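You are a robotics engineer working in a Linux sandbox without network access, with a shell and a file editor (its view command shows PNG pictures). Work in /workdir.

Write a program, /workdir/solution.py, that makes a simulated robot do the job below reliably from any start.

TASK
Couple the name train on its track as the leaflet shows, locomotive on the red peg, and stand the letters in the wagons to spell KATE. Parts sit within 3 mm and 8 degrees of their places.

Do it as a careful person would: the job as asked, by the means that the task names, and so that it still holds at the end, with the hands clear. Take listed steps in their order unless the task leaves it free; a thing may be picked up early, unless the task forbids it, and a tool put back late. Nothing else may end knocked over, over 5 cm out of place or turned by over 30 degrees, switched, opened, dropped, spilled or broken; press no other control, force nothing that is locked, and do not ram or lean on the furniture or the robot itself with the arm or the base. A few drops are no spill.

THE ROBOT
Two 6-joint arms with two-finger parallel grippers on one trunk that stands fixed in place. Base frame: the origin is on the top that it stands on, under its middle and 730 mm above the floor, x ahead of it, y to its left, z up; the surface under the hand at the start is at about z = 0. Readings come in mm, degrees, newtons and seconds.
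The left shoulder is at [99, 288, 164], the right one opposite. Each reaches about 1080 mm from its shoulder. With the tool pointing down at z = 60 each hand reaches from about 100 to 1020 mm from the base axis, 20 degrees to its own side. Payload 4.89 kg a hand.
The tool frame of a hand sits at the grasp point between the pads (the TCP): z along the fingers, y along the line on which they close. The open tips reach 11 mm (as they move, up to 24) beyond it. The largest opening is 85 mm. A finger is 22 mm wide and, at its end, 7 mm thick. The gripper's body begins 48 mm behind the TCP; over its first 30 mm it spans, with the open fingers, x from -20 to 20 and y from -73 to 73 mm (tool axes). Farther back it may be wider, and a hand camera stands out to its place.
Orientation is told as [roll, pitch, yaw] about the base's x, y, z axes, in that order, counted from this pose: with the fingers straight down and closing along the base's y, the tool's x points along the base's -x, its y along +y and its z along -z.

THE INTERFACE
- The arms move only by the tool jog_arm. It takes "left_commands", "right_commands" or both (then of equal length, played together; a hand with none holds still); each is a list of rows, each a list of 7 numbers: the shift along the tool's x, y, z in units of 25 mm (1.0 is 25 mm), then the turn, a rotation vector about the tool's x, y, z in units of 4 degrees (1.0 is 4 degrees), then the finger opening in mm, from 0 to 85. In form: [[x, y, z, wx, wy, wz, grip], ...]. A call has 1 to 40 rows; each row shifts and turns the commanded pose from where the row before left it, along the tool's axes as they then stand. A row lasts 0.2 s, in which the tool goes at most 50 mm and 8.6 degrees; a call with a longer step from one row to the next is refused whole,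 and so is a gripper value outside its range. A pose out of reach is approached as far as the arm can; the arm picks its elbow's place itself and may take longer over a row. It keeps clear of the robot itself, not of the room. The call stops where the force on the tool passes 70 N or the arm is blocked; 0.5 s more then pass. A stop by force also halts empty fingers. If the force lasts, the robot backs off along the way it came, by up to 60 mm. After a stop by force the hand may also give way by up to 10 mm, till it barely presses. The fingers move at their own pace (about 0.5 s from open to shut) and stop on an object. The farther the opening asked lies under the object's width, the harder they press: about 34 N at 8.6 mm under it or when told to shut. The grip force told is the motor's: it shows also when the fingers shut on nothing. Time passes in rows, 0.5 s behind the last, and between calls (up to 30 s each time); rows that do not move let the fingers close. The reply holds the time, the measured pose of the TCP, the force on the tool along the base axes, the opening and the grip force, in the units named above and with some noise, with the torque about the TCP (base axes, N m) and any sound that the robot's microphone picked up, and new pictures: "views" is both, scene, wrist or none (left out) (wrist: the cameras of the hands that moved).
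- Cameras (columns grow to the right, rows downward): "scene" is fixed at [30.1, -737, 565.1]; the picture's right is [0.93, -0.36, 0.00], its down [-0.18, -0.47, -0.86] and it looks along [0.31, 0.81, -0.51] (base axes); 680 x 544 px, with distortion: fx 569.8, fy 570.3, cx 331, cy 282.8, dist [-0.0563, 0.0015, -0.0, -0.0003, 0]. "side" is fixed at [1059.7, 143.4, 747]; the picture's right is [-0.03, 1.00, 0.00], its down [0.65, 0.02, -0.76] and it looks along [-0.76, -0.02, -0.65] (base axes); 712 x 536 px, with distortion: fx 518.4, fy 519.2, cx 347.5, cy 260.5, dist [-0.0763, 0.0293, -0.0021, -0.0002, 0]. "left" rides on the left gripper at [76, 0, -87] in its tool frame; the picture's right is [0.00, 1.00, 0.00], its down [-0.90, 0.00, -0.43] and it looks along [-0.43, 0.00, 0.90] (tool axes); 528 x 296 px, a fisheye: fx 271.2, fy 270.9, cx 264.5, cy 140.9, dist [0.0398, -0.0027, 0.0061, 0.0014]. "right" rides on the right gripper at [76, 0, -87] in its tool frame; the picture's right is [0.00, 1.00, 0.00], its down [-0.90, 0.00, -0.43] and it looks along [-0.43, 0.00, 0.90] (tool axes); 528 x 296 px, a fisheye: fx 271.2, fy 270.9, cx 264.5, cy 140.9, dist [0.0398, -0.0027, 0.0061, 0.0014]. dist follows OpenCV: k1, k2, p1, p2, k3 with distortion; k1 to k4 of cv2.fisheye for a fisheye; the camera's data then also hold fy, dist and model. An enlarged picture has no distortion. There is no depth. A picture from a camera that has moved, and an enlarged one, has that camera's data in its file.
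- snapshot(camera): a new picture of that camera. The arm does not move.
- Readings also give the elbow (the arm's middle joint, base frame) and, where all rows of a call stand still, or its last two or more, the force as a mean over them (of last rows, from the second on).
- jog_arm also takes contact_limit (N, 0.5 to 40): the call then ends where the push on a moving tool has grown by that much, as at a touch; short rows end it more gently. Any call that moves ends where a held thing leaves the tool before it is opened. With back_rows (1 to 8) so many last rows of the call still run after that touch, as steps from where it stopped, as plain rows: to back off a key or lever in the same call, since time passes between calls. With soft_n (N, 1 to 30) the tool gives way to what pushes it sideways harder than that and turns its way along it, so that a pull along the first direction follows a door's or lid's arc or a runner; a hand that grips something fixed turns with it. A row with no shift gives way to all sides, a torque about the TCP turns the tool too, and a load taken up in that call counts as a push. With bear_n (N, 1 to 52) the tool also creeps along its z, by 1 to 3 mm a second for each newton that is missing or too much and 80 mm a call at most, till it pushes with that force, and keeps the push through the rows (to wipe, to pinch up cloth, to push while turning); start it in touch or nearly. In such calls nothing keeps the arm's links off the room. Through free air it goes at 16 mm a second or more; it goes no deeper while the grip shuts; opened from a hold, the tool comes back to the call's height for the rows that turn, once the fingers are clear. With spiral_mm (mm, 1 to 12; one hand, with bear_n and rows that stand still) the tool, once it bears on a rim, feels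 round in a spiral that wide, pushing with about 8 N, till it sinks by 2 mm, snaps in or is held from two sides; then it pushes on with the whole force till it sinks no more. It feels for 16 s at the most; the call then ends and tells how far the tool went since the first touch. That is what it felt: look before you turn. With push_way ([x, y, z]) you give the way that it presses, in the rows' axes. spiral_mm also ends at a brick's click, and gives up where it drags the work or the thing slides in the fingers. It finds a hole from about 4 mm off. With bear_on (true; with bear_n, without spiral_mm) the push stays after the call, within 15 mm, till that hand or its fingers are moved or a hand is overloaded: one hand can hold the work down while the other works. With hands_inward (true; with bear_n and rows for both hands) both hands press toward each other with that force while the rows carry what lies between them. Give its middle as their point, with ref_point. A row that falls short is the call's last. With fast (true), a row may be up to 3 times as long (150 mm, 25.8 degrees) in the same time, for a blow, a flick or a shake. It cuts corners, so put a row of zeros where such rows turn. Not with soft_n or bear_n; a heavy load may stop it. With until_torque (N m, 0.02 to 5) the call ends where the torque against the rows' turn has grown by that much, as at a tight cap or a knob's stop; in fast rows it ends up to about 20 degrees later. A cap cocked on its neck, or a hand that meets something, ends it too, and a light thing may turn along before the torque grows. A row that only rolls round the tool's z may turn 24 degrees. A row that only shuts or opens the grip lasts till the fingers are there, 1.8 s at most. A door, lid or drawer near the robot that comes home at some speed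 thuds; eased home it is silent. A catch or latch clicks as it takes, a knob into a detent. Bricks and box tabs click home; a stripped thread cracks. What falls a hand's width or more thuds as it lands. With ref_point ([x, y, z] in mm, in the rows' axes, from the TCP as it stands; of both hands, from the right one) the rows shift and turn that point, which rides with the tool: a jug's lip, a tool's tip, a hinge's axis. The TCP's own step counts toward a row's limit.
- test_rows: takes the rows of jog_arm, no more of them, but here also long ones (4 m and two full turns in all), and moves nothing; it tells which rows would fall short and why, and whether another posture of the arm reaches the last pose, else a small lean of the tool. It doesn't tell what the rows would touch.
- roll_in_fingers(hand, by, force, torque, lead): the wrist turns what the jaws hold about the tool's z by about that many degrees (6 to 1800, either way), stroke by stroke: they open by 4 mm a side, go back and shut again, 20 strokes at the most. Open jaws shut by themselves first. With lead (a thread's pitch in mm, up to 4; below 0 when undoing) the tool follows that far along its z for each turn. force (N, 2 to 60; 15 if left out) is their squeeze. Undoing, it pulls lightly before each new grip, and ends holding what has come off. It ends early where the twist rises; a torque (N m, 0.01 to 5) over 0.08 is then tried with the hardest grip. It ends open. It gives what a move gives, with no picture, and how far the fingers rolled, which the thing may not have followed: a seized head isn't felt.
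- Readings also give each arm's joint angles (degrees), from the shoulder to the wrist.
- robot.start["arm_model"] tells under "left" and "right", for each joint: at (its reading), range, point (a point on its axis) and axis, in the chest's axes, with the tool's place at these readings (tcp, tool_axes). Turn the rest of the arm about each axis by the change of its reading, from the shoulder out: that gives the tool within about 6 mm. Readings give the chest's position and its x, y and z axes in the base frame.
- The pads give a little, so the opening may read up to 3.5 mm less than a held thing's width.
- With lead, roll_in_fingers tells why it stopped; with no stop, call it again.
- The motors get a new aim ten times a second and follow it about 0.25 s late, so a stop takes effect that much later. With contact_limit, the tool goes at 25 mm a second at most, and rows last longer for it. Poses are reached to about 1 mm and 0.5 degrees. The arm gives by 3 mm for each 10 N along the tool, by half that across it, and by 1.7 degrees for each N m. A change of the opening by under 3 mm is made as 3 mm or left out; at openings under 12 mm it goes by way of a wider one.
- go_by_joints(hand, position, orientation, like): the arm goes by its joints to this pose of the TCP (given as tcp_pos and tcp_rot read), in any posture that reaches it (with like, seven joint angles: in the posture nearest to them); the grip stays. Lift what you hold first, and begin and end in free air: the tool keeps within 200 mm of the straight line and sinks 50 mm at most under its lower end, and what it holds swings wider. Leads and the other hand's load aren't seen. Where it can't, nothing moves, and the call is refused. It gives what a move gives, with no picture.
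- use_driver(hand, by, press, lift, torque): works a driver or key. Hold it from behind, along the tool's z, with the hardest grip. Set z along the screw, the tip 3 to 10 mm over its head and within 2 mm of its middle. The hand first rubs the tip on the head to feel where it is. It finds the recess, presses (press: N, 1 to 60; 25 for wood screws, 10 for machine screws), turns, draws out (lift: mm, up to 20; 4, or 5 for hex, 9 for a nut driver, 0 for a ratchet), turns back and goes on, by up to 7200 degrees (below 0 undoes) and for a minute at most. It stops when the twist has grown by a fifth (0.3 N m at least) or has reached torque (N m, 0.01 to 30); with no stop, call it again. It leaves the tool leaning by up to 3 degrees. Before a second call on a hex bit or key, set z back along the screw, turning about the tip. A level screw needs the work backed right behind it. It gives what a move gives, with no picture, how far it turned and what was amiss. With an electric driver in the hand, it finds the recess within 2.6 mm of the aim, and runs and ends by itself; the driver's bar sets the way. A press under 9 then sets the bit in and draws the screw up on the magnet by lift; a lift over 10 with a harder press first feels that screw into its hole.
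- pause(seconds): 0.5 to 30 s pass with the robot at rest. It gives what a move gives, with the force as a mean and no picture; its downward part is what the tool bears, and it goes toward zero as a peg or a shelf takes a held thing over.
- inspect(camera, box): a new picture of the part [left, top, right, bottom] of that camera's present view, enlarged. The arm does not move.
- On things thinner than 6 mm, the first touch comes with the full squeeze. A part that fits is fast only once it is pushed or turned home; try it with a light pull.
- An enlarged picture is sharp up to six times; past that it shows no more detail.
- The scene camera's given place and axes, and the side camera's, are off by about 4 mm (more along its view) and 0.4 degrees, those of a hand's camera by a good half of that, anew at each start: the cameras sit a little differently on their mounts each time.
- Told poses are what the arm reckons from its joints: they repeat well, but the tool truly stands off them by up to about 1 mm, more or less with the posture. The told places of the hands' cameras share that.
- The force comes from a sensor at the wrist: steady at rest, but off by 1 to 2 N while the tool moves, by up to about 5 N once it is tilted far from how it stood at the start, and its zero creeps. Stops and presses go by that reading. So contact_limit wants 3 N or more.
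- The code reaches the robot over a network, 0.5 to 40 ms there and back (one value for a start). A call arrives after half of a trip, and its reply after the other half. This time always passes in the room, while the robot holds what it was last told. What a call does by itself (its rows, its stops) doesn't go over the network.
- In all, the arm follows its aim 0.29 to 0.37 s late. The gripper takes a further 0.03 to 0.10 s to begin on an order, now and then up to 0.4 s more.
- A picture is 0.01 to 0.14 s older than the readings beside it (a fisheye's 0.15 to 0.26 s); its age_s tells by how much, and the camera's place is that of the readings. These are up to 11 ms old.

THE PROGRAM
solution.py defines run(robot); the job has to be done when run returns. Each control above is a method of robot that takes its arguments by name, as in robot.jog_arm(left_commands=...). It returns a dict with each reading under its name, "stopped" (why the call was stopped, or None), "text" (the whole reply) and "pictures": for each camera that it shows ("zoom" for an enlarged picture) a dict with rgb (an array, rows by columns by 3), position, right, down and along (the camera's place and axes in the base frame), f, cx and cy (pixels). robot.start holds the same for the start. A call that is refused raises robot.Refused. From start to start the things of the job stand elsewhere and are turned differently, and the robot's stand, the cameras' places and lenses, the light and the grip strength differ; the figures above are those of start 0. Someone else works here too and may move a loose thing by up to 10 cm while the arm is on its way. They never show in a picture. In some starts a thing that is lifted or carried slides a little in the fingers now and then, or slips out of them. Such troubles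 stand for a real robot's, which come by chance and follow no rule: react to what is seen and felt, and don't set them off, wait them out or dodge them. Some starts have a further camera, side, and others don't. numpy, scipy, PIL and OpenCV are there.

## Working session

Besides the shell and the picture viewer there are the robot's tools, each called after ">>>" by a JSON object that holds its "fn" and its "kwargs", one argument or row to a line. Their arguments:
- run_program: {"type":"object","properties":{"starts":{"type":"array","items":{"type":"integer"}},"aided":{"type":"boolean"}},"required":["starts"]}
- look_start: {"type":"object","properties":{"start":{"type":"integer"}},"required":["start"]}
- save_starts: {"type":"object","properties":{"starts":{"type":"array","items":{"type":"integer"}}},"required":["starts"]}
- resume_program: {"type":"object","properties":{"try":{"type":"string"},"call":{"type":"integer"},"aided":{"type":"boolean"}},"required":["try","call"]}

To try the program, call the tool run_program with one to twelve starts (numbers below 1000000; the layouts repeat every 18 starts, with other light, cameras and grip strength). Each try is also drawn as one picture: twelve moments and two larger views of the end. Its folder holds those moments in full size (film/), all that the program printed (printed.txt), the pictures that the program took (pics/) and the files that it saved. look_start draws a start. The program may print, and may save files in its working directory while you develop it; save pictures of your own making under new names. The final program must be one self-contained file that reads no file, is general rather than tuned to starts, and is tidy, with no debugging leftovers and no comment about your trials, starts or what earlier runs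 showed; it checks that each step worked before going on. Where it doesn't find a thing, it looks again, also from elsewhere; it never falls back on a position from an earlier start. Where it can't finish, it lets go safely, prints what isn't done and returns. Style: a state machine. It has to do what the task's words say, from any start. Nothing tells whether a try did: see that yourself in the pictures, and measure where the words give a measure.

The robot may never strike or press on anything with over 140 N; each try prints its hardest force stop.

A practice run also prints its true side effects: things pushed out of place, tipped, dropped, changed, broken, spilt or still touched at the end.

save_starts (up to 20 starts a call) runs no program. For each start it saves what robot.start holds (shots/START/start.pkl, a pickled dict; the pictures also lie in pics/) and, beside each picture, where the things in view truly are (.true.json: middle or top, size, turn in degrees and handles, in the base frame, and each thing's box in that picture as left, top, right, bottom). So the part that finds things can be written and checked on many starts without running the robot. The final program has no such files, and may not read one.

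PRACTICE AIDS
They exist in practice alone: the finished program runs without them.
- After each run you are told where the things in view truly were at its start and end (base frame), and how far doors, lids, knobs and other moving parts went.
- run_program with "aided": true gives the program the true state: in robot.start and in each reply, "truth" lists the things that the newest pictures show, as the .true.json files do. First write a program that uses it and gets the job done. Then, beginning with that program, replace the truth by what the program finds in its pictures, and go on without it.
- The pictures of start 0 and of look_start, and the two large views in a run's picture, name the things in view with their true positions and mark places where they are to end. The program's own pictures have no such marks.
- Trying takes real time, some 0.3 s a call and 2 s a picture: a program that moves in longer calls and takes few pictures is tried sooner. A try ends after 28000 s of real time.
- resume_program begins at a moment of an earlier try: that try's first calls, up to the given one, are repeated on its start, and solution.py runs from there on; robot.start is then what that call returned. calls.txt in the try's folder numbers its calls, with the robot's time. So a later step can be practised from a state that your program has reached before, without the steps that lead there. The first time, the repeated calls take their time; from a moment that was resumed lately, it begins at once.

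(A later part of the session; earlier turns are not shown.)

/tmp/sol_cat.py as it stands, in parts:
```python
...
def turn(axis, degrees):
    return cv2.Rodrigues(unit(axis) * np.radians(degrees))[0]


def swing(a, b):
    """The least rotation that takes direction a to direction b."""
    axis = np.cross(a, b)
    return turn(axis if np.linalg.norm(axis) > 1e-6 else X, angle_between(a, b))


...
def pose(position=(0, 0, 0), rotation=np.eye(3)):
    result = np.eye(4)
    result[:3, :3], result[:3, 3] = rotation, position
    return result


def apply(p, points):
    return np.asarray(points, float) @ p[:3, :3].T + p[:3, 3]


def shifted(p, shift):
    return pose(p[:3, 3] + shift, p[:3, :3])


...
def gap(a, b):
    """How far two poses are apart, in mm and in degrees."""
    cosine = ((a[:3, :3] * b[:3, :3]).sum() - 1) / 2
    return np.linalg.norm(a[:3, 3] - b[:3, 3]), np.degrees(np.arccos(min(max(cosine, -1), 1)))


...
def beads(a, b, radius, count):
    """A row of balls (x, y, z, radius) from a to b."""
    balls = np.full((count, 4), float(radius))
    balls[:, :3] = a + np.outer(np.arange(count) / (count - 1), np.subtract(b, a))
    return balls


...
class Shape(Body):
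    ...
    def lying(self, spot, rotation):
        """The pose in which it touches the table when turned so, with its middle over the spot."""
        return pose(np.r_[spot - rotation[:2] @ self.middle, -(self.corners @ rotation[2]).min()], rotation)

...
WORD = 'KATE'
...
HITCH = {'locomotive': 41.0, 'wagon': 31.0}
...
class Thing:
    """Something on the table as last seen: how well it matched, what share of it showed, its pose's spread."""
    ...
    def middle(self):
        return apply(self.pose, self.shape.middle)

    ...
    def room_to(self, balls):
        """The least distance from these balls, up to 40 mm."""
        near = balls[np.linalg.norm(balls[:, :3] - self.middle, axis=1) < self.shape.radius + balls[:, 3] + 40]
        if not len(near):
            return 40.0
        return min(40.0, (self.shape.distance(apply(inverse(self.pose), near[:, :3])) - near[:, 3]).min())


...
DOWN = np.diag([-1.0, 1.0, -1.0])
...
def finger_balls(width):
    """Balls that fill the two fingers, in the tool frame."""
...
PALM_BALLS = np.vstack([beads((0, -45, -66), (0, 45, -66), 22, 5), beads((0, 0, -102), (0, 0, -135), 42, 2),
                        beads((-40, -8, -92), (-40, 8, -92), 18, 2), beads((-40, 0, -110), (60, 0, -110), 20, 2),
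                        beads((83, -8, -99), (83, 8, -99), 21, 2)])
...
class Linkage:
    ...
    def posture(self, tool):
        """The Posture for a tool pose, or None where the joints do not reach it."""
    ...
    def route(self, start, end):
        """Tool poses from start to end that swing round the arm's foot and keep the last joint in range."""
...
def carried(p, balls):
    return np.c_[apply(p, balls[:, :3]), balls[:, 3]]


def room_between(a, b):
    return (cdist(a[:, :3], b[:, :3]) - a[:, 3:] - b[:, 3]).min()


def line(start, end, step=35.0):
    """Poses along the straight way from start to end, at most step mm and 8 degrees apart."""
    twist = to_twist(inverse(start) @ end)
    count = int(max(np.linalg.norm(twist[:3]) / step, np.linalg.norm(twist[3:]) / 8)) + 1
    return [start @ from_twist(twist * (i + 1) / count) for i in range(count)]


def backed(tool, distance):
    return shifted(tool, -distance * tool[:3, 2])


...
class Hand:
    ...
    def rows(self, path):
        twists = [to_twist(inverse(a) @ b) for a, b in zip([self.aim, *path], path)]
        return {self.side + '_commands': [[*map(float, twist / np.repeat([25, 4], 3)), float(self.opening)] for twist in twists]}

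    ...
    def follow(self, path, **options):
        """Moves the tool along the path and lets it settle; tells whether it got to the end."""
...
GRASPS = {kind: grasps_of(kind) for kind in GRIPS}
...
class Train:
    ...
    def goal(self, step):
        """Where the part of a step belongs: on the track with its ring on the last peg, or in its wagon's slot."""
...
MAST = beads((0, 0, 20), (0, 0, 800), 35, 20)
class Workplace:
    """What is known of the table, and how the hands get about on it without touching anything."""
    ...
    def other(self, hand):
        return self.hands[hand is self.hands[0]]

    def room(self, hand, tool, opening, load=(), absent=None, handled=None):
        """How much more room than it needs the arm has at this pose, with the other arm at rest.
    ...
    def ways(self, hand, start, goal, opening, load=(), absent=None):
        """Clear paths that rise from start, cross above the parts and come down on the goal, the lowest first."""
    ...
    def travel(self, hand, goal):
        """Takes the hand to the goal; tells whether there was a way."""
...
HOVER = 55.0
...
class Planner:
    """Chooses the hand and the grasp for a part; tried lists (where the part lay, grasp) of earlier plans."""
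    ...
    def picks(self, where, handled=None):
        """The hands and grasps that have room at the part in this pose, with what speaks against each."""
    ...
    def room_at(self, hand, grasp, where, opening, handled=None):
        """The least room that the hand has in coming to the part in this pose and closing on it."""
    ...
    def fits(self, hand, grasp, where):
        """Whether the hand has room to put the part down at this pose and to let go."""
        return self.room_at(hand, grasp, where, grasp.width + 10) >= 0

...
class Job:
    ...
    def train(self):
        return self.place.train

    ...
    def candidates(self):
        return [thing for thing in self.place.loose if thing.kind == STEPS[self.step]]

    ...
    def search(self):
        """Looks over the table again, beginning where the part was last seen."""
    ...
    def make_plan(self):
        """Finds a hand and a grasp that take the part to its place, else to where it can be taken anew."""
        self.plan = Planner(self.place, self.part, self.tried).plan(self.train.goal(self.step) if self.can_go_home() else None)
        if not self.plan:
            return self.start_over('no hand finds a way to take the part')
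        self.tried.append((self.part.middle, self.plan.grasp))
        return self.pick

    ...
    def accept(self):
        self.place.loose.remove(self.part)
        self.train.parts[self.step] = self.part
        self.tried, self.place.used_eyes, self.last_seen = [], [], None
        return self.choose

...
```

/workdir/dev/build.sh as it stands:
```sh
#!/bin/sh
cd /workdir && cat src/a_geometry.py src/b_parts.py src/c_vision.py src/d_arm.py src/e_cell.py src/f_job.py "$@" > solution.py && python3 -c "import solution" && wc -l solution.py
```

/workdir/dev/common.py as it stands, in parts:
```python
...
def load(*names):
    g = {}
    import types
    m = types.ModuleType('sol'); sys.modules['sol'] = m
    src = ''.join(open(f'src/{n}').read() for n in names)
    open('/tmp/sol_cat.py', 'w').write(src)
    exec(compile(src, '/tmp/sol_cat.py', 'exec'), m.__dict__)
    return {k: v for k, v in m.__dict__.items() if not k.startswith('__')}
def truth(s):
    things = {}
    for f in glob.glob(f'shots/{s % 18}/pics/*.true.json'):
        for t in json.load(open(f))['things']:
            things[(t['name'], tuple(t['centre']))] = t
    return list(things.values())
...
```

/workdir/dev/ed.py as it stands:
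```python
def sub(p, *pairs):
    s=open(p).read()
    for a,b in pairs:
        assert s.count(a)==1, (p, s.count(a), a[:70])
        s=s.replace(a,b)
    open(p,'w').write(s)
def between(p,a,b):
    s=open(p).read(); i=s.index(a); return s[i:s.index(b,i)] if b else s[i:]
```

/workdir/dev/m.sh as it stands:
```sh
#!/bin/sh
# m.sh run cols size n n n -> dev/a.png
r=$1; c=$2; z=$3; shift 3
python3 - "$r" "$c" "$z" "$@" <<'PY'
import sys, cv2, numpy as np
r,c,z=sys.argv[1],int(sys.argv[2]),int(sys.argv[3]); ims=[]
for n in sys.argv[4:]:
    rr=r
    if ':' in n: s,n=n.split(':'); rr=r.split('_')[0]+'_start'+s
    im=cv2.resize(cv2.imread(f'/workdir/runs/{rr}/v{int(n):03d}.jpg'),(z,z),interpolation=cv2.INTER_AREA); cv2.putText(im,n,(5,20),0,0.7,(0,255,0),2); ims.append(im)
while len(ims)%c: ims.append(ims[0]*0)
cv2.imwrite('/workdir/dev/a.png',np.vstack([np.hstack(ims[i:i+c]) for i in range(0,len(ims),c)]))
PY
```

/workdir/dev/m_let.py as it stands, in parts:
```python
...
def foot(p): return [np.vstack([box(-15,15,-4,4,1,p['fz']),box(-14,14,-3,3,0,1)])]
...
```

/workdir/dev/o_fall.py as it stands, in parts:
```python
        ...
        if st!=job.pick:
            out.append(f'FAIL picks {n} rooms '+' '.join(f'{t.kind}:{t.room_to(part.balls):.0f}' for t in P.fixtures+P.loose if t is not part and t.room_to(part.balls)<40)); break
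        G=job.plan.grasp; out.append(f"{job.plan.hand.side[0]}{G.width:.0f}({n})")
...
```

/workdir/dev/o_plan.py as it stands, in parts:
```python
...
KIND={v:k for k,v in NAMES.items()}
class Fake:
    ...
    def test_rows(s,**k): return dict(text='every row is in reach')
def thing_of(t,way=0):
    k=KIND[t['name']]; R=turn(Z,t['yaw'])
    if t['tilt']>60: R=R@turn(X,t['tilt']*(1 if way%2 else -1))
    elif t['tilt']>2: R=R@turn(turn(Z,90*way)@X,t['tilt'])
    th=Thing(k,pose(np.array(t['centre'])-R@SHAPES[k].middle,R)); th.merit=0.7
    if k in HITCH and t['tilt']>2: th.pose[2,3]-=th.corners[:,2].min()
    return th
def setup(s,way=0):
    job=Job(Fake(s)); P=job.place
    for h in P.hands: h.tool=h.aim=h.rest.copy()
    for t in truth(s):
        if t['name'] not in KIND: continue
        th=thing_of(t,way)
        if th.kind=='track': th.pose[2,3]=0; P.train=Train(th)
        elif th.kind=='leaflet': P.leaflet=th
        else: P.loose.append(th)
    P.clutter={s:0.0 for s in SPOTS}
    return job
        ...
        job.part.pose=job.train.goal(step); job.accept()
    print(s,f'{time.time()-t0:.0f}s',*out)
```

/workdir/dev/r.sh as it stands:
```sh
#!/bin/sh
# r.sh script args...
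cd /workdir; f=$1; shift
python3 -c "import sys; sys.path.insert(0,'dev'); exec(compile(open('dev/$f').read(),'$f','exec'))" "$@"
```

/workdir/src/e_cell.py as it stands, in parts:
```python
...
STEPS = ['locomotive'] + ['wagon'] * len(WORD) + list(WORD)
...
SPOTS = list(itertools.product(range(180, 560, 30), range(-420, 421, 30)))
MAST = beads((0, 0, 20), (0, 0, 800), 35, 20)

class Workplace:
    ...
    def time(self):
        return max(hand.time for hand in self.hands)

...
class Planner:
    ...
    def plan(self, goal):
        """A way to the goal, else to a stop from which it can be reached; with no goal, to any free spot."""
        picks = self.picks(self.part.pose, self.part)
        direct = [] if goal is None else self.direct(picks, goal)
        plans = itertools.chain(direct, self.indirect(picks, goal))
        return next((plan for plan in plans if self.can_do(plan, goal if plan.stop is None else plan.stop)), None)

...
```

```bash
cd /workdir && grep -A0 "PICK\|MAKE_PLAN" runs/010_start32/trace.txt | sed -n 5,12p | cut -c1-150; grep "mount" runs/014_start68/trace.txt; cat > dev/x.py <<'E'
from o_plan import *
d=pickle.load(open('runs/014_start68/v053.pkl','rb'))
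job=setup(14,0); P=job.place
for step in range(4):
    job.step=step; job.part=min((t for t in job.candidates() if abs(t.middle[0]-211)+abs(t.middle[1]-426)>20),key=job.awkwardness); job.part.pose=job.train.goal(step); job.accept()
job.step=4; part=job.part=job.candidates()[0]; part.pose=d['part'][1]
for k,p in d['blockers']:
    if k=='leaflet': print('leaflet',p[:3,3],P.leaflet.pose[:3,3]); P.leaflet.pose=p
P.hands[0].tool=P.hands[0].aim=d['tool']
pl=Planner(P,part,[]); picks=pl.picks(part.pose,part)
for c,h,g in picks: print(h.side,round(c,1),g.width,g.opening,(part.pose@g.tool)[:3,2].round(2),(part.pose@g.tool)[:3,0].round(2),round(pl.room_at(h,g,part.pose,g.opening,part),1),pl.fits(h,g,job.train.goal(4)),next(P.ways(h,h.aim,backed(part.pose@g.tool,HOVER),g.opening),None) is not None)
print(job.make_plan())
for h in P.hands:
  for g in GRASPS['wagon']:
    if g.width==26 and g.opening==48:
        t=part.pose@g.tool; print(h.side,t[:3,2].round(2),t[:3,0].round(2),[round(P.room(h,backed(t,b),48,(),None,part),1) for b in (0,27,55)])
E
dev/r.sh x.py
```

```text
--
[170] PICK step 0 call 92 right w64.2 o85.0 cost 5.0 z [ 0.   -0.71 -0.71] x [ 0.    0.71 -0.71] stop [301. 180.  -0.]
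--
[214] MAKE_PLAN step 0 call 111 locomotive [300.8 180.9  27.6] yaw 28.9 tilt 0.5
[214] PICK step 0 call 112 left w23.2 o45.2 cost 0.0 z [ 0.  0. -1.] x [-1.  0.  0.] stop None
--
[256] MAKE_PLAN step 1 call 135 wagon [209.7 234.   16.4] yaw 79.4 tilt 5.3
[256] PICK step 1 call 136 left w26 o48 cost 0.0 z [ 0.  0. -1.] x [-1.  0.  0.] stop None
[139]   mount right 4 [ 0.67  0.17 -1.22 -0.17  0.08  0.04] [-1.1  1.7  0. ] track [394.9   9.7  17.2] yaw -94.3 tilt 0.0
[166]   mount left 4 [-1.28 -1.07 -0.98 -0.12  0.01  0.04] [-0.7  1.8  0. ] track [395.9   9.6  17.3] yaw -94.0 tilt 0.0
leaflet [525.65820328  -7.66336006  -0.78879094] [524.5  -8.    1. ]
<bound method Job.choose of <sol.Job object at 0x7fe6dfc841a0>>
left [ 0.4  -0.01 -0.92] [ 0.92 -0.    0.4 ] [-inf, -inf, -inf]
left [ 0.4  -0.01 -0.92] [-0.92  0.   -0.4 ] [-inf, -inf, -inf]
left [ 0.15 -0.01 -0.99] [ 0.99 -0.01  0.15] [-inf, -inf, -inf]
left [ 0.15 -0.01 -0.99] [-0.99  0.01 -0.15] [-inf, -inf, -inf]
left [ 0.62 -0.01 -0.78] [ 0.78 -0.    0.62] [-inf, -inf, -inf]
left [ 0.62 -0.01 -0.78] [-0.78  0.   -0.62] [-inf, -inf, -inf]
left [-0.08 -0.   -1.  ] [ 1.   -0.01 -0.08] [-inf, np.float64(-46.6), np.float64(-44.9)]
left [-0.08 -0.   -1.  ] [-1.    0.01  0.08] [-inf, np.float64(-58.2), np.float64(-44.9)]
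left [ 0.78 -0.01 -0.62] [ 0.62 -0.    0.78] [-inf, -inf, -inf]
left [ 0.78 -0.01 -0.62] [-0.62  0.   -0.78] [-inf, -inf, -inf]
right [ 0.4  -0.01 -0.92] [ 0.92 -0.    0.4 ] [np.float64(-60.5), np.float64(-55.9), np.float64(-70.0)]
right [ 0.4  -0.01 -0.92] [-0.92  0.   -0.4 ] [np.float64(-83.1), np.float64(-89.3), np.float64(-86.2)]
right [ 0.15 -0.01 -0.99] [ 0.99 -0.01  0.15] [np.float64(-51.6), np.float64(-50.9), np.float64(-48.9)]
right [ 0.15 -0.01 -0.99] [-0.99  0.01 -0.15] [np.float64(-56.6), np.float64(-62.0), np.float64(-68.2)]
right [ 0.62 -0.01 -0.78] [ 0.78 -0.    0.62] [np.float64(-98.2), np.float64(-107.4), np.float64(-107.3)]
right [ 0.62 -0.01 -0.78] [-0.78  0.   -0.62] [np.float64(-110.0), np.float64(-107.4), np.float64(-107.3)]
right [-0.08 -0.   -1.  ] [ 1.   -0.01 -0.08] [np.float64(-30.4), np.float64(-30.6), np.float64(-30.0)]
right [-0.08 -0.   -1.  ] [-1.    0.01  0.08] [np.float64(-31.5), np.float64(-32.7), np.float64(-30.0)]
right [ 0.78 -0.01 -0.62] [ 0.62 -0.    0.78] [np.float64(-102.3), np.float64(-99.7), np.float64(-110.5)]
right [ 0.78 -0.01 -0.62] [-0.62  0.   -0.78] [np.float64(-107.0), np.float64(-99.7), np.float64(-110.5)]
```

```bash
cd /workdir && for r in 010_start32 009_start32 006_start14; do echo $r; grep -A1 "MAKE_PLAN.*wagon \[2[01].* 42" runs/$r/trace.txt | cut -c1-150; done; dev/m.sh 014_start68 2 600 53 56; python3 - <<'E'
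import pickle,numpy as np
np.set_printoptions(suppress=True,linewidth=200,precision=1)
s=pickle.load(open('/workdir/shots/14/start.pkl','rb')); m=s['arm_model']['left']
for k in m: print(k,np.array(m[k]).round(1).tolist())
E
```

```text
010_start32
[344] MAKE_PLAN step 3 call 185 wagon [208.7 423.2  20.9] yaw 179.7 tilt 23.6
[351]   travel left [125. 150. 650.] tilt 0 True
009_start32
006_start14
at [-5.7, 2.0, 0.0, 94.3, 96.4, 90.0, -5.7]
range [[-170.0, 170.0], [-95.0, 112.0], [0.0, 0.0], [2.0, 164.0], [-66.0, 273.0], [-170.0, 170.0], [-175.0, 175.0]]
point [[60.0, 420.0, 0.0], [73.7, 282.7, 0.0], [73.7, 282.7, 0.0], [75.7, 414.5, 424.8], [463.4, 453.1, 381.4], [475.9, 326.7, 381.4], [575.5, 336.6, 281.4]]
axis [[0.0, 0.0, -1.0], [-0.1, 1.0, 0.0], [0.0, 0.0, 0.0], [-0.1, 1.0, 0.0], [0.1, -1.0, 0.0], [1.0, 0.1, 0.0], [-0.0, 0.0, 1.0]]
Traceback (most recent call last):
  File "<stdin>", line 4, in <module>
numpy._core._exceptions._UFuncOutputCastingError: Cannot cast ufunc 'multiply' output from dtype('float64') to dtype('bool') with casting rule 'same_kind'
```

View /workdir/dev/a.png

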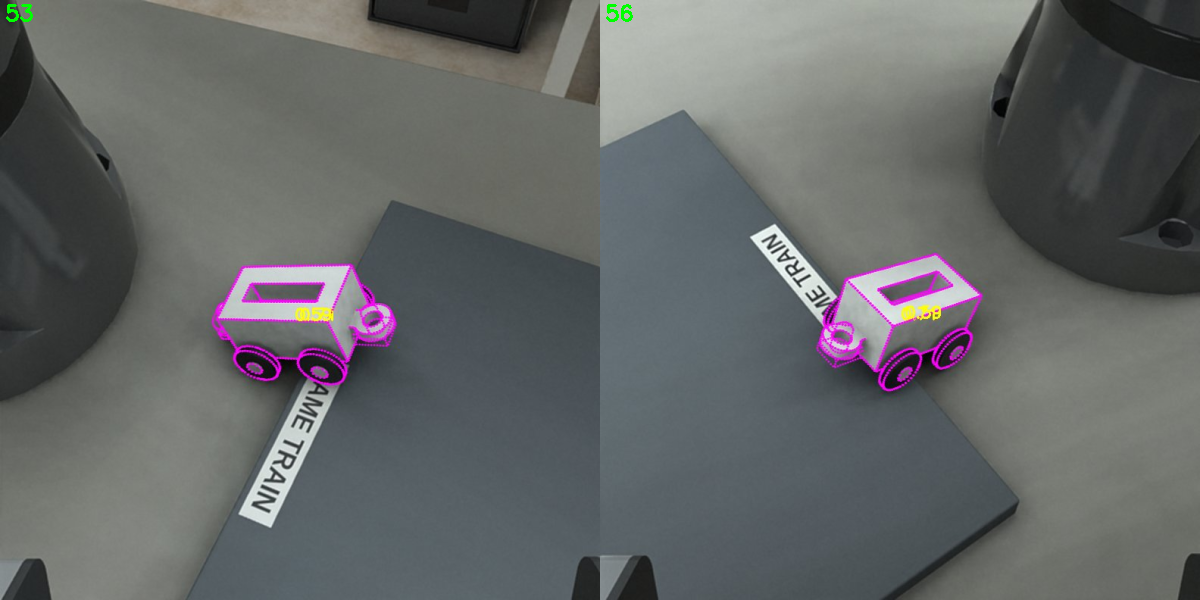

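```bash
cd /workdir && W=170 dev/t.sh 010_start32 344 420 'feel\|fit \|grip\|CHOOSE\|view\|find\|seen' | head -20; diff <(sed -n '/^GRIPS/,/^def grasps_of/p' /tmp/src_before_011/d_arm.py) /dev/null | cut -c1-170 | head -24; grep -n "MOST_LEAN =" /tmp/src_before_011/e_cell.py
```

```text
[344] MAKE_PLAN step 3 call 185 wagon [208.7 423.2  20.9] yaw 179.7 tilt 23.6
[351]   travel left [125. 150. 650.] tilt 0 True
[351] PICK step 3 call 188 right w26 o48 cost 2.3 z [ 0.47  0.   -0.88] x [-0.88  0.   -0.47] stop None
[362]   travel right [210. 424. 108.] tilt 4 True
[371] PUT_IN_PLACE step 3 call 196 
[375]   STOPPED stopped in row 13 (right hand): the held thing left the tool; the commanded pose is now the measured one
[375]   SOUND ['heard: thud']
[375] RECOVER step 3 call 198 the arm was stopped on its way
[377] LOOK_ROUND step 3 call 200 
[385]   travel right [ 125. -150.  650.] tilt 0 True
[389]   travel left [186. 288. 359.] tilt 6 True
[393]   travel left [254. 270. 359.] tilt 6 True
[399]   travel left [260. 344. 359.] tilt 6 True
[404]   travel left [172. 133. 359.] tilt 6 True
[404] EXAMINE step 3 call 214 wagon [214.   46.   18.9] yaw 32.9 tilt 1.3
[409]   travel left [207. -21. 189.] tilt 20 True
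[409] MAKE_PLAN step 3 call 217 wagon [214.6  45.4  15.4] yaw 32.6 tilt 0.4
[409] PICK step 3 call 218 left w26 o48 cost 0.0 z [ 0.  0. -1.] x [-1.  0.  0.] stop None
[414]   travel left [215.  45.  99.] tilt 0 True
1,15d0
< GRIPS = {
<     'wagon': [(Y, 26, (0, 0, 19.5), -Z, ANY_LEAN, 0),
<               (X, 46, (0, 5, 25.5), ASLANT, (-4, -12), 5), (X, 73.9, (-1, -3.5, 15.5), Z - Y, (-10, 10), 5),
<               (X, 46, (0, 7, 20), -Y, (), 8), (Z, 29.5, (0, 0, 15.2), -Y, SOME_LEAN, 8),
<               (Y, 38, (0, 0, 17), Z, SOME_LEAN, 8), (X, 73.9, (-1, 0, 19), Z, (), 9)],
<     'locomotive': [(Y, 23.2, (-7, 0, 21.5), -Z, (-15, -28), 0),
<                    (X, 64.2, (-0.2, -1.5, 32), ASLANT, (-11, 11), 5), (X, 65, (0, -2.5, 45.5), Z - Y, (), 5),
<                    (X, 64.2, (-0.2, -2, 36), -Y, (), 8), (Z, 57, (20, 0, 28.5), -Y, SOME_LEAN, 8),
<                    (Y, 38, (0, 0, 18), Z, SOME_LEAN, 8)],
<     **{letter: [(Y, 8, (0, 0, 20), -Z, ANY_LEAN, 0), (X, width, (0, 4.5, height), ASLANT, (), 5),
<                 (X, width, (0, -3, height + 11), -Y, (), 8), (Z, 51, (0, -3, 25.5), -Y, SOME_LEAN, 8)]
<        for letter, (width, height) in LETTER_ENDS.items()}}
< 
< 
< def grasps_of(kind):
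262:MOST_LEAN = 64.0
```

```bash
cd /workdir && cat >> dev/x.py <<'E'
h=P.hands[1]
for g in GRASPS['wagon']:
    if g.width==26 and g.opening==48:
        t=part.pose@g.tool; po=h.linkage.posture(t); fingers,palm=carried(t,finger_balls(48)),carried(t,PALM_BALLS); arm=np.vstack([palm,po.wrist,po.forearm])
        print(t[:3,2].round(2),t[:3,0].round(2),'mast',round(room_between(arm,MAST)),'mast root',round(room_between(po.root,MAST)),'other',round(room_between(np.vstack([fingers,arm]),P.hands[0].balls_at_rest)),'stretch',round(po.stretch,2),po.forearm[[0,2,3,7,12],:3].round().tolist())
E
dev/r.sh x.py | tail -10; grep -h "unreachable" runs/01[1234]*/trace.txt | sed 's/row [0-9, ]*//g; s/short by.*//' | awk '{$1="";$4="";$5="";$6="";$7=""; print}' | cut -c1-120 | sort | uniq -c | sort -rn | head; ls dev/an_reach*; head -30 dev/t_reach.py
```

```text
[ 0.4  -0.01 -0.92] [ 0.92 -0.    0.4 ] mast -61 mast root -55 other -28 stretch 0.91 [[0.0, -33.0, 379.0], [135.0, -61.0, 379.0], [135.0, -61.0, 379.0], [170.0, 101.0, 326.0], [212.0, 305.0, 261.0]]
[ 0.4  -0.01 -0.92] [-0.92  0.   -0.4 ] mast -61 mast root -55 other -58 stretch 0.91 [[0.0, -33.0, 379.0], [135.0, -61.0, 379.0], [135.0, -61.0, 379.0], [170.0, 101.0, 326.0], [212.0, 305.0, 261.0]]
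[ 0.15 -0.01 -0.99] [ 0.99 -0.01  0.15] mast -52 mast root -46 other 10 stretch 0.92 [[29.0, -31.0, 381.0], [162.0, -69.0, 381.0], [162.0, -69.0, 381.0], [209.0, 93.0, 339.0], [268.0, 296.0, 287.0]]
[ 0.15 -0.01 -0.99] [-0.99  0.01 -0.15] mast -52 mast root -46 other -32 stretch 0.92 [[29.0, -31.0, 381.0], [162.0, -69.0, 381.0], [162.0, -69.0, 381.0], [209.0, 93.0, 339.0], [268.0, 296.0, 287.0]]
[ 0.62 -0.01 -0.78] [ 0.78 -0.    0.62] mast -51 mast root -45 other -73 stretch 0.91 [[-26.0, -31.0, 366.0], [111.0, -49.0, 366.0], [111.0, -49.0, 366.0], [133.0, 112.0, 303.0], [160.0, 313.0, 225.0]]
[ 0.62 -0.01 -0.78] [-0.78  0.   -0.62] mast -51 mast root -45 other -85 stretch 0.91 [[-26.0, -31.0, 366.0], [111.0, -49.0, 366.0], [111.0, -49.0, 366.0], [133.0, 112.0, 303.0], [160.0, 313.0, 225.0]]
[-0.08 -0.   -1.  ] [ 1.   -0.01 -0.08] mast -30 mast root -24 other 36 stretch 0.94 [[57.0, -25.0, 373.0], [187.0, -72.0, 373.0], [187.0, -72.0, 373.0], [245.0, 88.0, 339.0], [319.0, 289.0, 297.0]]
[-0.08 -0.   -1.  ] [-1.    0.01  0.08] mast -30 mast root -24 other -7 stretch 0.94 [[57.0, -25.0, 373.0], [187.0, -72.0, 373.0], [187.0, -72.0, 373.0], [245.0, 88.0, 339.0], [319.0, 289.0, 297.0]]
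[ 0.78 -0.01 -0.62] [ 0.62 -0.    0.78] mast -56 mast root -37 other -77 stretch 0.91 [[-45.0, -25.0, 345.0], [93.0, -37.0, 345.0], [93.0, -37.0, 345.0], [106.0, 121.0, 274.0], [123.0, 320.0, 185.0]]
[ 0.78 -0.01 -0.62] [-0.62  0.   -0.78] mast -56 mast root -37 other -82 stretch 0.91 [[-45.0, -25.0, 345.0], [93.0, -37.0, 345.0], [93.0, -37.0, 345.0], [106.0, 121.0, 274.0], [123.0, 320.0, 185.0]]
     82  unreachable right     right hand would fall short: (: the arm would meet the robot's body;
     42  unreachable right     hand would fall short: (: the arm would meet the robot's body;
     37  unreachable left     left hand would fall short: (: the arm would meet the robot's body;
     29  unreachable left     hand would fall short: (: the arm would meet the robot's body;
     20  unreachable right     right hand would fall short: (: the arm would meet the ro
     14  unreachable right     hand would fall short: (: the arm would meet the robot'
     14  unreachable left     left hand would fall short: (: the arm would meet the rob
     13  unreachable right     right hand would fall short: (: the arm would meet th
     13  unreachable left     left hand would fall short:
      9  unreachable right     right hand would fall short: (: the arm would meet the robot'
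dev/an_reach.py
dev/an_reach2.py
dev/an_reach3.py


import pickle, re, time
def tool_of(r, side):
    return pose(r[side + '_tcp_pos'], Rotation.from_euler('xyz', r[side + '_tcp_rot'], degrees=True).as_matrix() @ DOWN)
def rows_of(a, path, grip):
    rows = []
    for b in path:
        t = to_twist(inverse(a) @ b); rows.append([float(x) for x in (*(t[:3] / 25), *(t[3:] / 4), grip)]); a = b
    return rows
def run(robot):
    K = {s: Linkage(robot.start, s) for s in ('left', 'right')}
    print(vars(K['left']), vars(K['right']))
    cur = {s: tool_of(robot.start, s) for s in K}
    def go(s, goal, straight=False):
        path = [goal] if straight else K[s].route(cur[s], goal)
        fine = []; a = cur[s]
        for b in path: fine += line(a, b, 45); a = b
        rows = rows_of(cur[s], fine, 50)
        for i in range(0, len(rows), 40): r = robot.jog_arm(**{s + '_commands': rows[i:i + 40]})
        cur[s] = tool_of(r, s); print(s, gap(cur[s], goal), r['stopped'], r[s + '_joint angles'], np.degrees(K[s].coordinates(cur[s])[-1]), r[s + '_elbow'], K[s].posture(cur[s]).forearm[2].round())
    for s in K: go(s, shifted(cur[s], 100 * Z), True)
    home = {s: pose((400, 420 * K[s].sign, 330), DOWN) for s in K}
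    aside = {s: pose((125, 150 * K[s].sign, 650), turn(Z, -50 * K[s].sign) @ DOWN) for s in K}
    for s in K: go(s, home[s])
    rng = np.random.default_rng(1); out = []
    t0 = time.time()
    for s, o in (('left', 'right'), ('right', 'left')):
        for mode in ('own', 'other'):
            if mode == 'other':
```

```bash
cd /workdir && cat > dev/t_mast.py <<'E'


import pickle, re
def run(robot):
    P = Workplace(robot)
    for hand in P.hands: hand.follow(line(hand.aim, shifted(hand.aim, max(0.0, 400 - hand.aim[2, 3]) * Z)))
    for hand in P.hands: print(P.travel(hand, hand.rest))
    rng = np.random.default_rng(1); out = []
    for hand in P.hands:
        start = pose((400, 0, 200), DOWN)
        print(P.travel(hand, start))
        n = 0
        while n < 450:
            far = n % 3
            y = rng.uniform(50, 600) * -hand.linkage.sign if far else rng.uniform(150, 620) * hand.linkage.sign
            x = rng.uniform(40, 420) if far else rng.uniform(60, 330)
            lean = turn(turn(Z, rng.uniform(0, 360)) @ X, rng.uniform(0, 50))
            goal = pose((x, y, rng.uniform(30, 170)), lean @ turn(Z, rng.uniform(0, 360)) @ DOWN)
            if hand.linkage.posture(goal) is None: continue
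            path = hand.linkage.route(hand.aim, goal)
            if any(hand.linkage.posture(t) is None for t in path): continue
            path = [path[i] for i in np.unique(np.linspace(0, len(path) - 1, 40).astype(int))]
            try: text = robot.test_rows(**hand.rows(path))['text']
            except robot.Refused: continue
            out.append((hand.side, np.array(path), text)); n += 1
        print(P.travel(hand, hand.rest))
    pickle.dump((robot.start, out), open('mast.pkl', 'wb'))
E
dev/build.sh dev/t_mast.py
```

```text
1789 solution.py
```

>>> {"fn": "run_program", "kwargs": {
  "starts": [14]
}}

```text
start 14: the program ran to its end; ended at 89 s after 914 calls; force stops 0; side effects: none; picture: runs/015_start14/film.png
truly, at the start (base frame, mm): train track middle [396.0, 8.0, 17.0], turned -94.0 degrees; toy locomotive middle [541.0, 328.0, 17.0], turned 28.0 degrees; toy wagon middle [366.0, 473.0, 27.0], turned -31.0 degrees; toy wagon middle [312.0, 332.0, 27.0], turned -120.0 degrees; toy wagon middle [211.0, 426.0, 21.0], turned 179.0 degrees; toy wagon middle [212.0, 237.0, 16.0], turned 79.0 degrees; purple letter middle [450.0, -265.0, 30.0], turned -90.0 degrees; red letter middle [375.0, -265.0, 30.0], turned -90.0 degrees; green letter middle [375.0, -365.0, 30.0], turned -90.0 degrees; yellow letter middle [300.0, -365.0, 30.0], turned -90.0 degrees; name train leaflet middle [621.0, -8.0, 133.0], turned -90.0 degrees; pink letter middle [450.0, -365.0, 30.0], turned -90.0 degrees; letter board middle [370.0, -315.0, 6.0], turned -90.0 degrees; teal letter middle [300.0, -265.0, 30.0], turned -90.0 degrees; wagon board middle [355.0, 374.0, 6.0], turned -94.0 degrees
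truly, at the end (base frame, mm): train track middle [396.0, 8.0, 17.0], turned -94.0 degrees; toy locomotive middle [541.0, 328.0, 17.0], turned 28.0 degrees; toy wagon middle [366.0, 473.0, 27.0], turned -31.0 degrees; toy wagon middle [312.0, 332.0, 27.0], turned -120.0 degrees; toy wagon middle [211.0, 426.0, 21.0], turned 179.0 degrees; toy wagon middle [212.0, 237.0, 16.0], turned 79.0 degrees; purple letter middle [450.0, -265.0, 30.0], turned -90.0 degrees; red letter middle [375.0, -265.0, 30.0], turned -90.0 degrees; green letter middle [375.0, -365.0, 30.0], turned -90.0 degrees; yellow letter middle [300.0, -365.0, 30.0], turned -90.0 degrees
True
True
True
True
True
True
```

```bash
cd /workdir && cat > dev/an_mast.py <<'E'
from o_plan import *
import re
start,out=pickle.load(open('runs/015_start14/mast.pkl','rb'))
class F: pass
f=F(); f.start=start; P=Workplace(f); H={h.side:h for h in P.hands}
print(Counter(re.sub(r'[0-9., ]+',' ',t)[:150] for _,_,t in out).most_common(6))
data=[]
for side,path,text in out:
    m=re.search(r'fall short: row (\d+)',text); first=int(m.group(1))-1 if m else len(path)
    h=H[side]
    for i in range(max(0,first-3),min(first+1,len(path))):
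        t=path[i]; po=h.linkage.posture(t)
        if i==first and "robot's body" not in text.split('(')[1][:70]: continue
        fingers,palm=carried(t,finger_balls(85)),carried(t,PALM_BALLS); gripper=np.vstack([fingers,palm]); arm=np.vstack([palm,po.wrist,po.forearm])
        data.append(dict(side=side,bad=i==first,t=t,po=po,arm=arm,gr=gripper,
          r=[room_between(gripper,po.root)-22,room_between(po.wrist,po.root)-30,room_between(np.vstack([fingers,arm]),P.other(h).balls_at_rest)-25,room_between(gripper,po.forearm)]))
pickle.dump([{k:(vars(v) if k=='po' else v) for k,v in d.items()} for d in data],open('/tmp/mast.pkl','wb'))
bad=np.array([d['bad'] for d in data]); R=np.array([d['r'] for d in data])
print(len(data),bad.sum(),'explained',(R.min(1)<0)[bad].sum(),'false alarm',(R.min(1)<0)[~bad].sum(),(R<0)[~bad].sum(0),(R<0)[bad].sum(0))
rest=R.min(1)>=0
for d in [d for d,k in zip(data,rest&bad) if k][:25]: print(d['side'],d['t'][:3,3].round(),np.round(d['r']),'elbow',d['po'].forearm[0,:3].round(),'stretch',round(d['po'].stretch,2))
E
dev/r.sh an_mast.py | cut -c1-260
```

```text
[('every row is in reach', 666), ("right hand would fall short: row (row : the arm would meet the robot's body; short by mm and degrees; no clear posture reaches the last pose from here", 65), ("left hand would fall short: row (row : the arm would meet the rob
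2829 129 explained 91 false alarm 88 [23  0 65  0] [75  6 13  0]
left [111. -69.  52.] [313. 151. 149.  85.] elbow [-52. 272. 571.] stretch 0.4
left [242. 522.  54.] [ 20.   1. 186. 114.] elbow [ 89. 111. 486.] stretch 0.18
left [ 250. -423.  112.] [394. 251.  23.  93.] elbow [ 35.  29. 379.] stretch 0.95
left [104.  88.  97.] [181. 101. 246.  69.] elbow [-83. 437. 587.] stretch 0.33
left [ 137. -104.   71.] [334. 208. 116.  74.] elbow [-51. 250. 562.] stretch 0.52
left [  87. -200.  170.] [392. 229.  65.  69.] elbow [-59. 286. 573.] stretch 0.57
left [263. 610.  65.] [  6.  22. 302. 151.] elbow [264. 330. 551.] stretch 0.2
left [ 141. -120.  124.] [349. 196. 116.  38.] elbow [-57. 283. 573.] stretch 0.49
left [ 300. -535.  120.] [409. 262.  23.  99.] elbow [ 53.  18. 359.] stretch 0.9
left [ 56. -81.  39.] [338. 218. 110. 114.] elbow [-29. 242. 564.] stretch 0.55
left [253. 278.  56.] [  0.  39. 265. 138.] elbow [-29. 212. 550.] stretch 0.23
left [ 305. -494.   81.] [417. 255.  14.  86.] elbow [ 45.  16. 354.] stretch 0.93
left [210. 537.  97.] [  4.  48. 196. 114.] elbow [150.  95. 458.] stretch 0.24
left [ 261. -513.  108.] [420. 256.   6. 102.] elbow [ 41.  28. 377.] stretch 0.92
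left [ 163. -126.   79.] [381. 226.  96.  57.] elbow [-43. 228. 554.] stretch 0.57
left [  65. -139.  137.] [337. 193.  65. 101.] elbow [-63. 320. 582.] stretch 0.48
left [273. 396. 160.] [ 13.  71. 235. 128.] elbow [-49.  67. 416.] stretch 0.31
right [149. 129.  65.] [316. 167. 134.  82.] elbow [ -33. -204.  544.] stretch 0.42
right [ 288. -503.  153.] [ 31.  54. 216. 126.] elbow [ 34. -31. 382.] stretch 0.25
right [233. 512.  71.] [420. 257.  16. 111.] elbow [ 42. -26. 374.] stretch 0.9
right [ 112. -266.  115.] [  2.  66. 346.  98.] elbow [-249. -510.  474.] stretch 0.27
right [107.  99.  70.] [369. 229.  91.  83.] elbow [ -51. -246.  560.] stretch 0.58
right [153. 118. 159.] [380. 232. 108.  66.] elbow [ -59. -284.  573.] stretch 0.58
right [238. 566. 156.] [416. 260.  20. 112.] elbow [ 43. -22. 366.] stretch 0.92
right [111.  76.  68.] [311. 149. 108.  88.] elbow [ -52. -284.  574.] stretch 0.4
```

```bash
cd /workdir && cat > dev/an_mast2.py <<'E'
import pickle,numpy as np
np.set_printoptions(suppress=True,linewidth=200)
D=pickle.load(open('/tmp/mast.pkl','rb'))
R=np.array([d['r'] for d in D]); bad=np.array([d['bad'] for d in D])
keep=~bad|(R[:,[0,1]].min(1)>35)
D=[d for d,k in zip(D,keep) if k]; bad=bad[keep]; print(len(D),bad.sum())
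def clear(B,x0): return (np.hypot(B[:,0]-x0,B[:,1])-B[:,3]).min()
for x0 in (-60,-40,-30,-20,-10,0,10):
    E=np.array([clear(np.vstack([d['po']['forearm'][:3],d['po']['root'][-9:]]),x0) for d in D])
    W=np.array([clear(np.vstack([d['po']['forearm'][3:],d['po']['wrist'],d['gr']]),x0) for d in D])
    print(x0,'ok elbow',np.sort(E[~bad])[:5].round(),'ok wrist',np.sort(W[~bad])[:5].round(),'bad by elbow',np.percentile(E[bad&(E<W)],[0,50,90,100]).round(),'bad by wrist',np.percentile(W[bad&(E>=W)],[0,50,80,100]).round())
    if x0==-30:
        for d,e,w in zip(D,E,W):
            if d['bad']: print('   ',d['side'],round(e),round(w),np.round(d['r']).tolist(),d['t'][:3,3].round())
E
python3 dev/an_mast2.py | cut -c1-200
```

```text
2737 37
-60 ok elbow [17. 21. 22. 27. 28.] ok wrist [24. 27. 27. 27. 34.] bad by elbow [ 23.  47.  90. 112.] bad by wrist [-14.  25.  37.  74.]
-40 ok elbow [ 8. 10. 18. 19. 19.] ok wrist [ 6.  8.  8.  8. 16.] bad by elbow [ 7. 35. 75. 98.] bad by wrist [-33.   6.  25.  55.]
-30 ok elbow [ 2.  3. 12. 12. 14.] ok wrist [-3. -2. -2. -2.  6.] bad by elbow [-1. 25. 69. 94.] bad by wrist [-39.  -3.  16.  45.]
    left 213 -8 [313.0, 151.0, 149.0, 85.0] [111. -69.  52.]
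    left 11 167 [394.0, 251.0, 23.0, 93.0] [ 250. -423.  112.]
    left 345 21 [181.0, 101.0, 246.0, 69.0] [104.  88.  97.]
    left 190 -17 [334.0, 208.0, 116.0, 74.0] [ 137. -104.   71.]
    left 227 -20 [392.0, 229.0, 65.0, 69.0] [  87. -200.  170.]
    left 62 214 [392.0, 251.0, -14.0, 148.0] [ 121. -326.   61.]
    left 224 -13 [349.0, 196.0, 116.0, 38.0] [ 141. -120.  124.]
    left 25 180 [409.0, 262.0, 23.0, 99.0] [ 300. -535.  120.]
    left 182 45 [338.0, 218.0, 110.0, 114.0] [ 56. -81.  39.]
    left 17 172 [417.0, 255.0, 14.0, 86.0] [ 305. -494.   81.]
    left 63 198 [417.0, 256.0, -29.0, 139.0] [ 130. -349.   42.]
    left 16 172 [420.0, 256.0, 6.0, 102.0] [ 261. -513.  108.]
    left 48 179 [389.0, 252.0, -8.0, 111.0] [ 179. -348.   74.]
    left 17 172 [407.0, 255.0, -2.0, 74.0] [ 330. -469.   48.]
    left 168 10 [381.0, 226.0, 96.0, 57.0] [ 163. -126.   79.]
    left 262 -16 [337.0, 193.0, 65.0, 101.0] [  65. -139.  137.]
    right 44 185 [420.0, 257.0, -5.0, 105.0] [205. 396.  51.]
    right 144 5 [316.0, 167.0, 134.0, 82.0] [149. 129.  65.]
    right 4 139 [400.0, 252.0, -12.0, 71.0] [239. 392. 135.]
    right 17 173 [420.0, 257.0, 16.0, 111.0] [233. 512.  71.]
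    right 187 -1 [369.0, 229.0, 91.0, 83.0] [107.  99.  70.]
    right 226 -13 [380.0, 232.0, 108.0, 66.0] [153. 118. 159.]
    right 16 172 [416.0, 260.0, 20.0, 112.0] [238. 566. 156.]
    right 224 -5 [311.0, 149.0, 108.0, 88.0] [111.  76.  68.]
    right 1 154 [418.0, 257.0, -25.0, 68.0] [230. 464.  47.]
    right 34 137 [385.0, 253.0, -27.0, 88.0] [174. 330.  60.]
    right 58 213 [334.0, 252.0, -6.0, 144.0] [103. 259.  63.]
    right 263 -39 [313.0, 150.0, 108.0, 88.0] [63. 78. 91.]
    right -1 152 [392.0, 255.0, -14.0, 44.0] [319. 418. 111.]
    right 109 27 [376.0, 230.0, 63.0, 80.0] [179. 227.  79.]
    right 91 211 [399.0, 255.0, -20.0, 163.0] [ 97. 319.  73.]
    right 120 22 [375.0, 230.0, -28.0, 120.0] [ 59. 280. 100.]
    right 37 190 [419.0, 258.0, 35.0, 101.0] [322. 545. 102.]
    right 159 -3 [378.0, 221.0, 31.0, 96.0] [108. 222. 104.]
    right 171 4 [387.0, 228.0, 67.0, 61.0] [117. 157.  72.]
    right 94 171 [415.0, 254.0, -15.0, 141.0] [117. 300.  63.]
    right 200 -4 [379.0, 215.0, 44.0, 101.0] [ 87. 175.  99.]
-20 ok elbow [-4. -0.  5.  6.  8.] ok wrist [-11. -11. -11. -11.  -4.] bad by elbow [-9. 15. 63. 90.] bad by wrist [-35. -13.   9.  35.]
-10 ok elbow [-10.  -3.  -1.   1.   2.] ok wrist [-20. -19. -19. -18. -14.] bad by elbow [-15.   5.  59.  87.] bad by wrist [-36. -21.   2.  25.]
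0 ok elbow [-14.  -5.  -5.  -5.  -4.] ok wrist [-26. -26. -25. -24. -22.] bad by elbow [-21.  -4.  54.  85.] bad by wrist [-38. -22.  -4.  15.]
10 ok elbow [-16. -12. -11. -11. -10.] ok wrist [-34. -31. -28. -28. -28.] bad by elbow [-24.  -3.  51.  83.] bad by wrist [-40. -17.  -6.   6.]
```

```bash
cd /workdir && python3 - <<'E'
import sys; sys.path.insert(0,'dev')
from ed import *
sub('src/e_cell.py',("MAST = beads((0, 0, 20), (0, 0, 800), 35, 20)","MAST = beads((-35, 0, 20), (-35, 0, 800), 3, 40)"))
E
cat > dev/mk_real.py <<'E'
from o_plan import *
import glob,re
real={}
for f in sorted(glob.glob('runs/0*/v*.pkl')):
    s=int(re.search(r'start(\d+)',f).group(1))%18
    try: d=pickle.load(open(f,'rb'))
    except Exception: continue
    if d.get('state')!='pick' or not d['part'] or d['part'][0] not in HITCH: continue
    th=Thing(*d['part'])
    for i,t in enumerate(truth(s)):
        if KIND.get(t['name'])==th.kind and np.linalg.norm(th.middle-t['centre'])<9 and abs(th.tilt-t['tilt'])<6: real.setdefault((s,i),th.pose)
print(len(real),[(s,t['centre'],t['tilt']) for s in range(18) for i,t in enumerate(truth(s)) if KIND.get(t['name']) in HITCH and (s,i) not in real and t['tilt']>2])
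pickle.dump(real,open('dev/real.pkl','wb'))
E
dev/r.sh mk_real.py; python3 - <<'E'
import sys; sys.path.insert(0,'/workdir/dev')
from ed import *
sub('/workdir/dev/o_plan.py',("    for t in truth(s):\n","    for i,t in enumerate(truth(s)):\n"),("        th=thing_of(t,way)\n","        th=thing_of(t,way)\n        if (s,i) in REAL and t['tilt']>2: th.pose=shifted(REAL[s,i],t['centre']-apply(REAL[s,i],th.shape.middle))\n"),("def setup(","REAL=pickle.load(open('dev/real.pkl','rb'))\ndef setup("))
E
cat > dev/o_move.py <<'E'
from o_plan import *
import os
rng=np.random.default_rng(int(sys.argv[1])); bad=0; far=float(sys.argv[3])
for it in range(int(sys.argv[2])):
    s=int(rng.integers(18)); job=setup(s,s); P=job.place
    feet=[h.linkage.foot[:2] for h in P.hands]; near=lambda t: min(np.linalg.norm(t.middle[:2]-f) for f in feet)
    part=min((t for t in P.loose_parts if (t.kind in HITCH)==(it%4>0)),key=near); home=part.pose
    while True:
        part.pose=shifted(home,np.r_[rng.uniform(-1,1,2)*far,0])
        if far>10 and part.tilt<60 or far>10 and part.kind in WORD: part.pose=part.shape.lying(part.middle[:2],turn(Z,rng.uniform(0,360)))
        if far<=10 or gap(home,part.pose)[0]<100 and 135<near(part)<230 and all(t.room_to(part.balls)>3 for t in P.fixtures+P.loose if t is not part): break
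    step=0 if part.kind=='locomotive' else int(rng.integers(1,5)) if part.kind=='wagon' else STEPS.index(part.kind)
    for k in range(step):
        job.step=k; job.part=min((t for t in job.candidates() if t is not part),key=job.awkwardness); job.part.pose=job.train.goal(k); job.accept()
    job.step=step; job.part=part
    out=[f'{it} L{s} st{step} {part.kind} {part.middle.round()} yaw{np.degrees(np.arctan2(part.pose[1,0],part.pose[0,0])):.0f} tilt{part.tilt:.0f} near{near(part):.0f}']; t0=time.time(); ok=False; few=False
    for rep in range(4):
        n=len(Planner(P,part,[]).picks(part.pose,part)); st=job.make_plan(); few|=n<5
        if st!=job.pick: out.append(f'FAIL picks {n}'); break
        G=job.plan.grasp; out.append(f"{job.plan.hand.side[0]}{G.width:.0f}/{G.cost:.1f}({n})")
        if job.plan.stop is None: ok=True; break
        S=job.plan.stop; rest=part.shape.rests[(part.shape.rests@S[2,:3]).argmax()]; part.pose=part.shape.lying(apply(S,part.shape.middle)[:2],swing(S[:3,:3]@rest,Z)@S[:3,:3])
    bad+=not ok
    if not ok or few: print(f'{time.time()-t0:.0f}s',*out,flush=True)
print('bad',bad)
E
(dev/r.sh o_move.py 1 100 5 > /tmp/p1.txt 2>&1 &) ; dev/r.sh o_move.py 2 100 100 > /tmp/p2.txt 2>&1; sleep 5; cat /tmp/p1.txt; echo; cat /tmp/p2.txt | cut -c1-200
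```

```text
90 []
1s 15 L14 st2 wagon [214. 426.  21.] yaw180 tilt24 near155 r26/2.3(2)
1s 18 L14 st2 wagon [208. 429.  21.] yaw180 tilt24 near148 r26/2.3(2)
0s 69 L14 st1 wagon [208. 427.  21.] yaw180 tilt24 near148 r26/2.3(2)

1s 49 L3 st2 wagon [193. 348.  15.] yaw-121 tilt0 near152 r26/3.3(2)
3s 53 L14 st1 wagon [198. 461.  15.] yaw100 tilt0 near144 l46/5.0(4) l26/0.0(64)
bad 0
```

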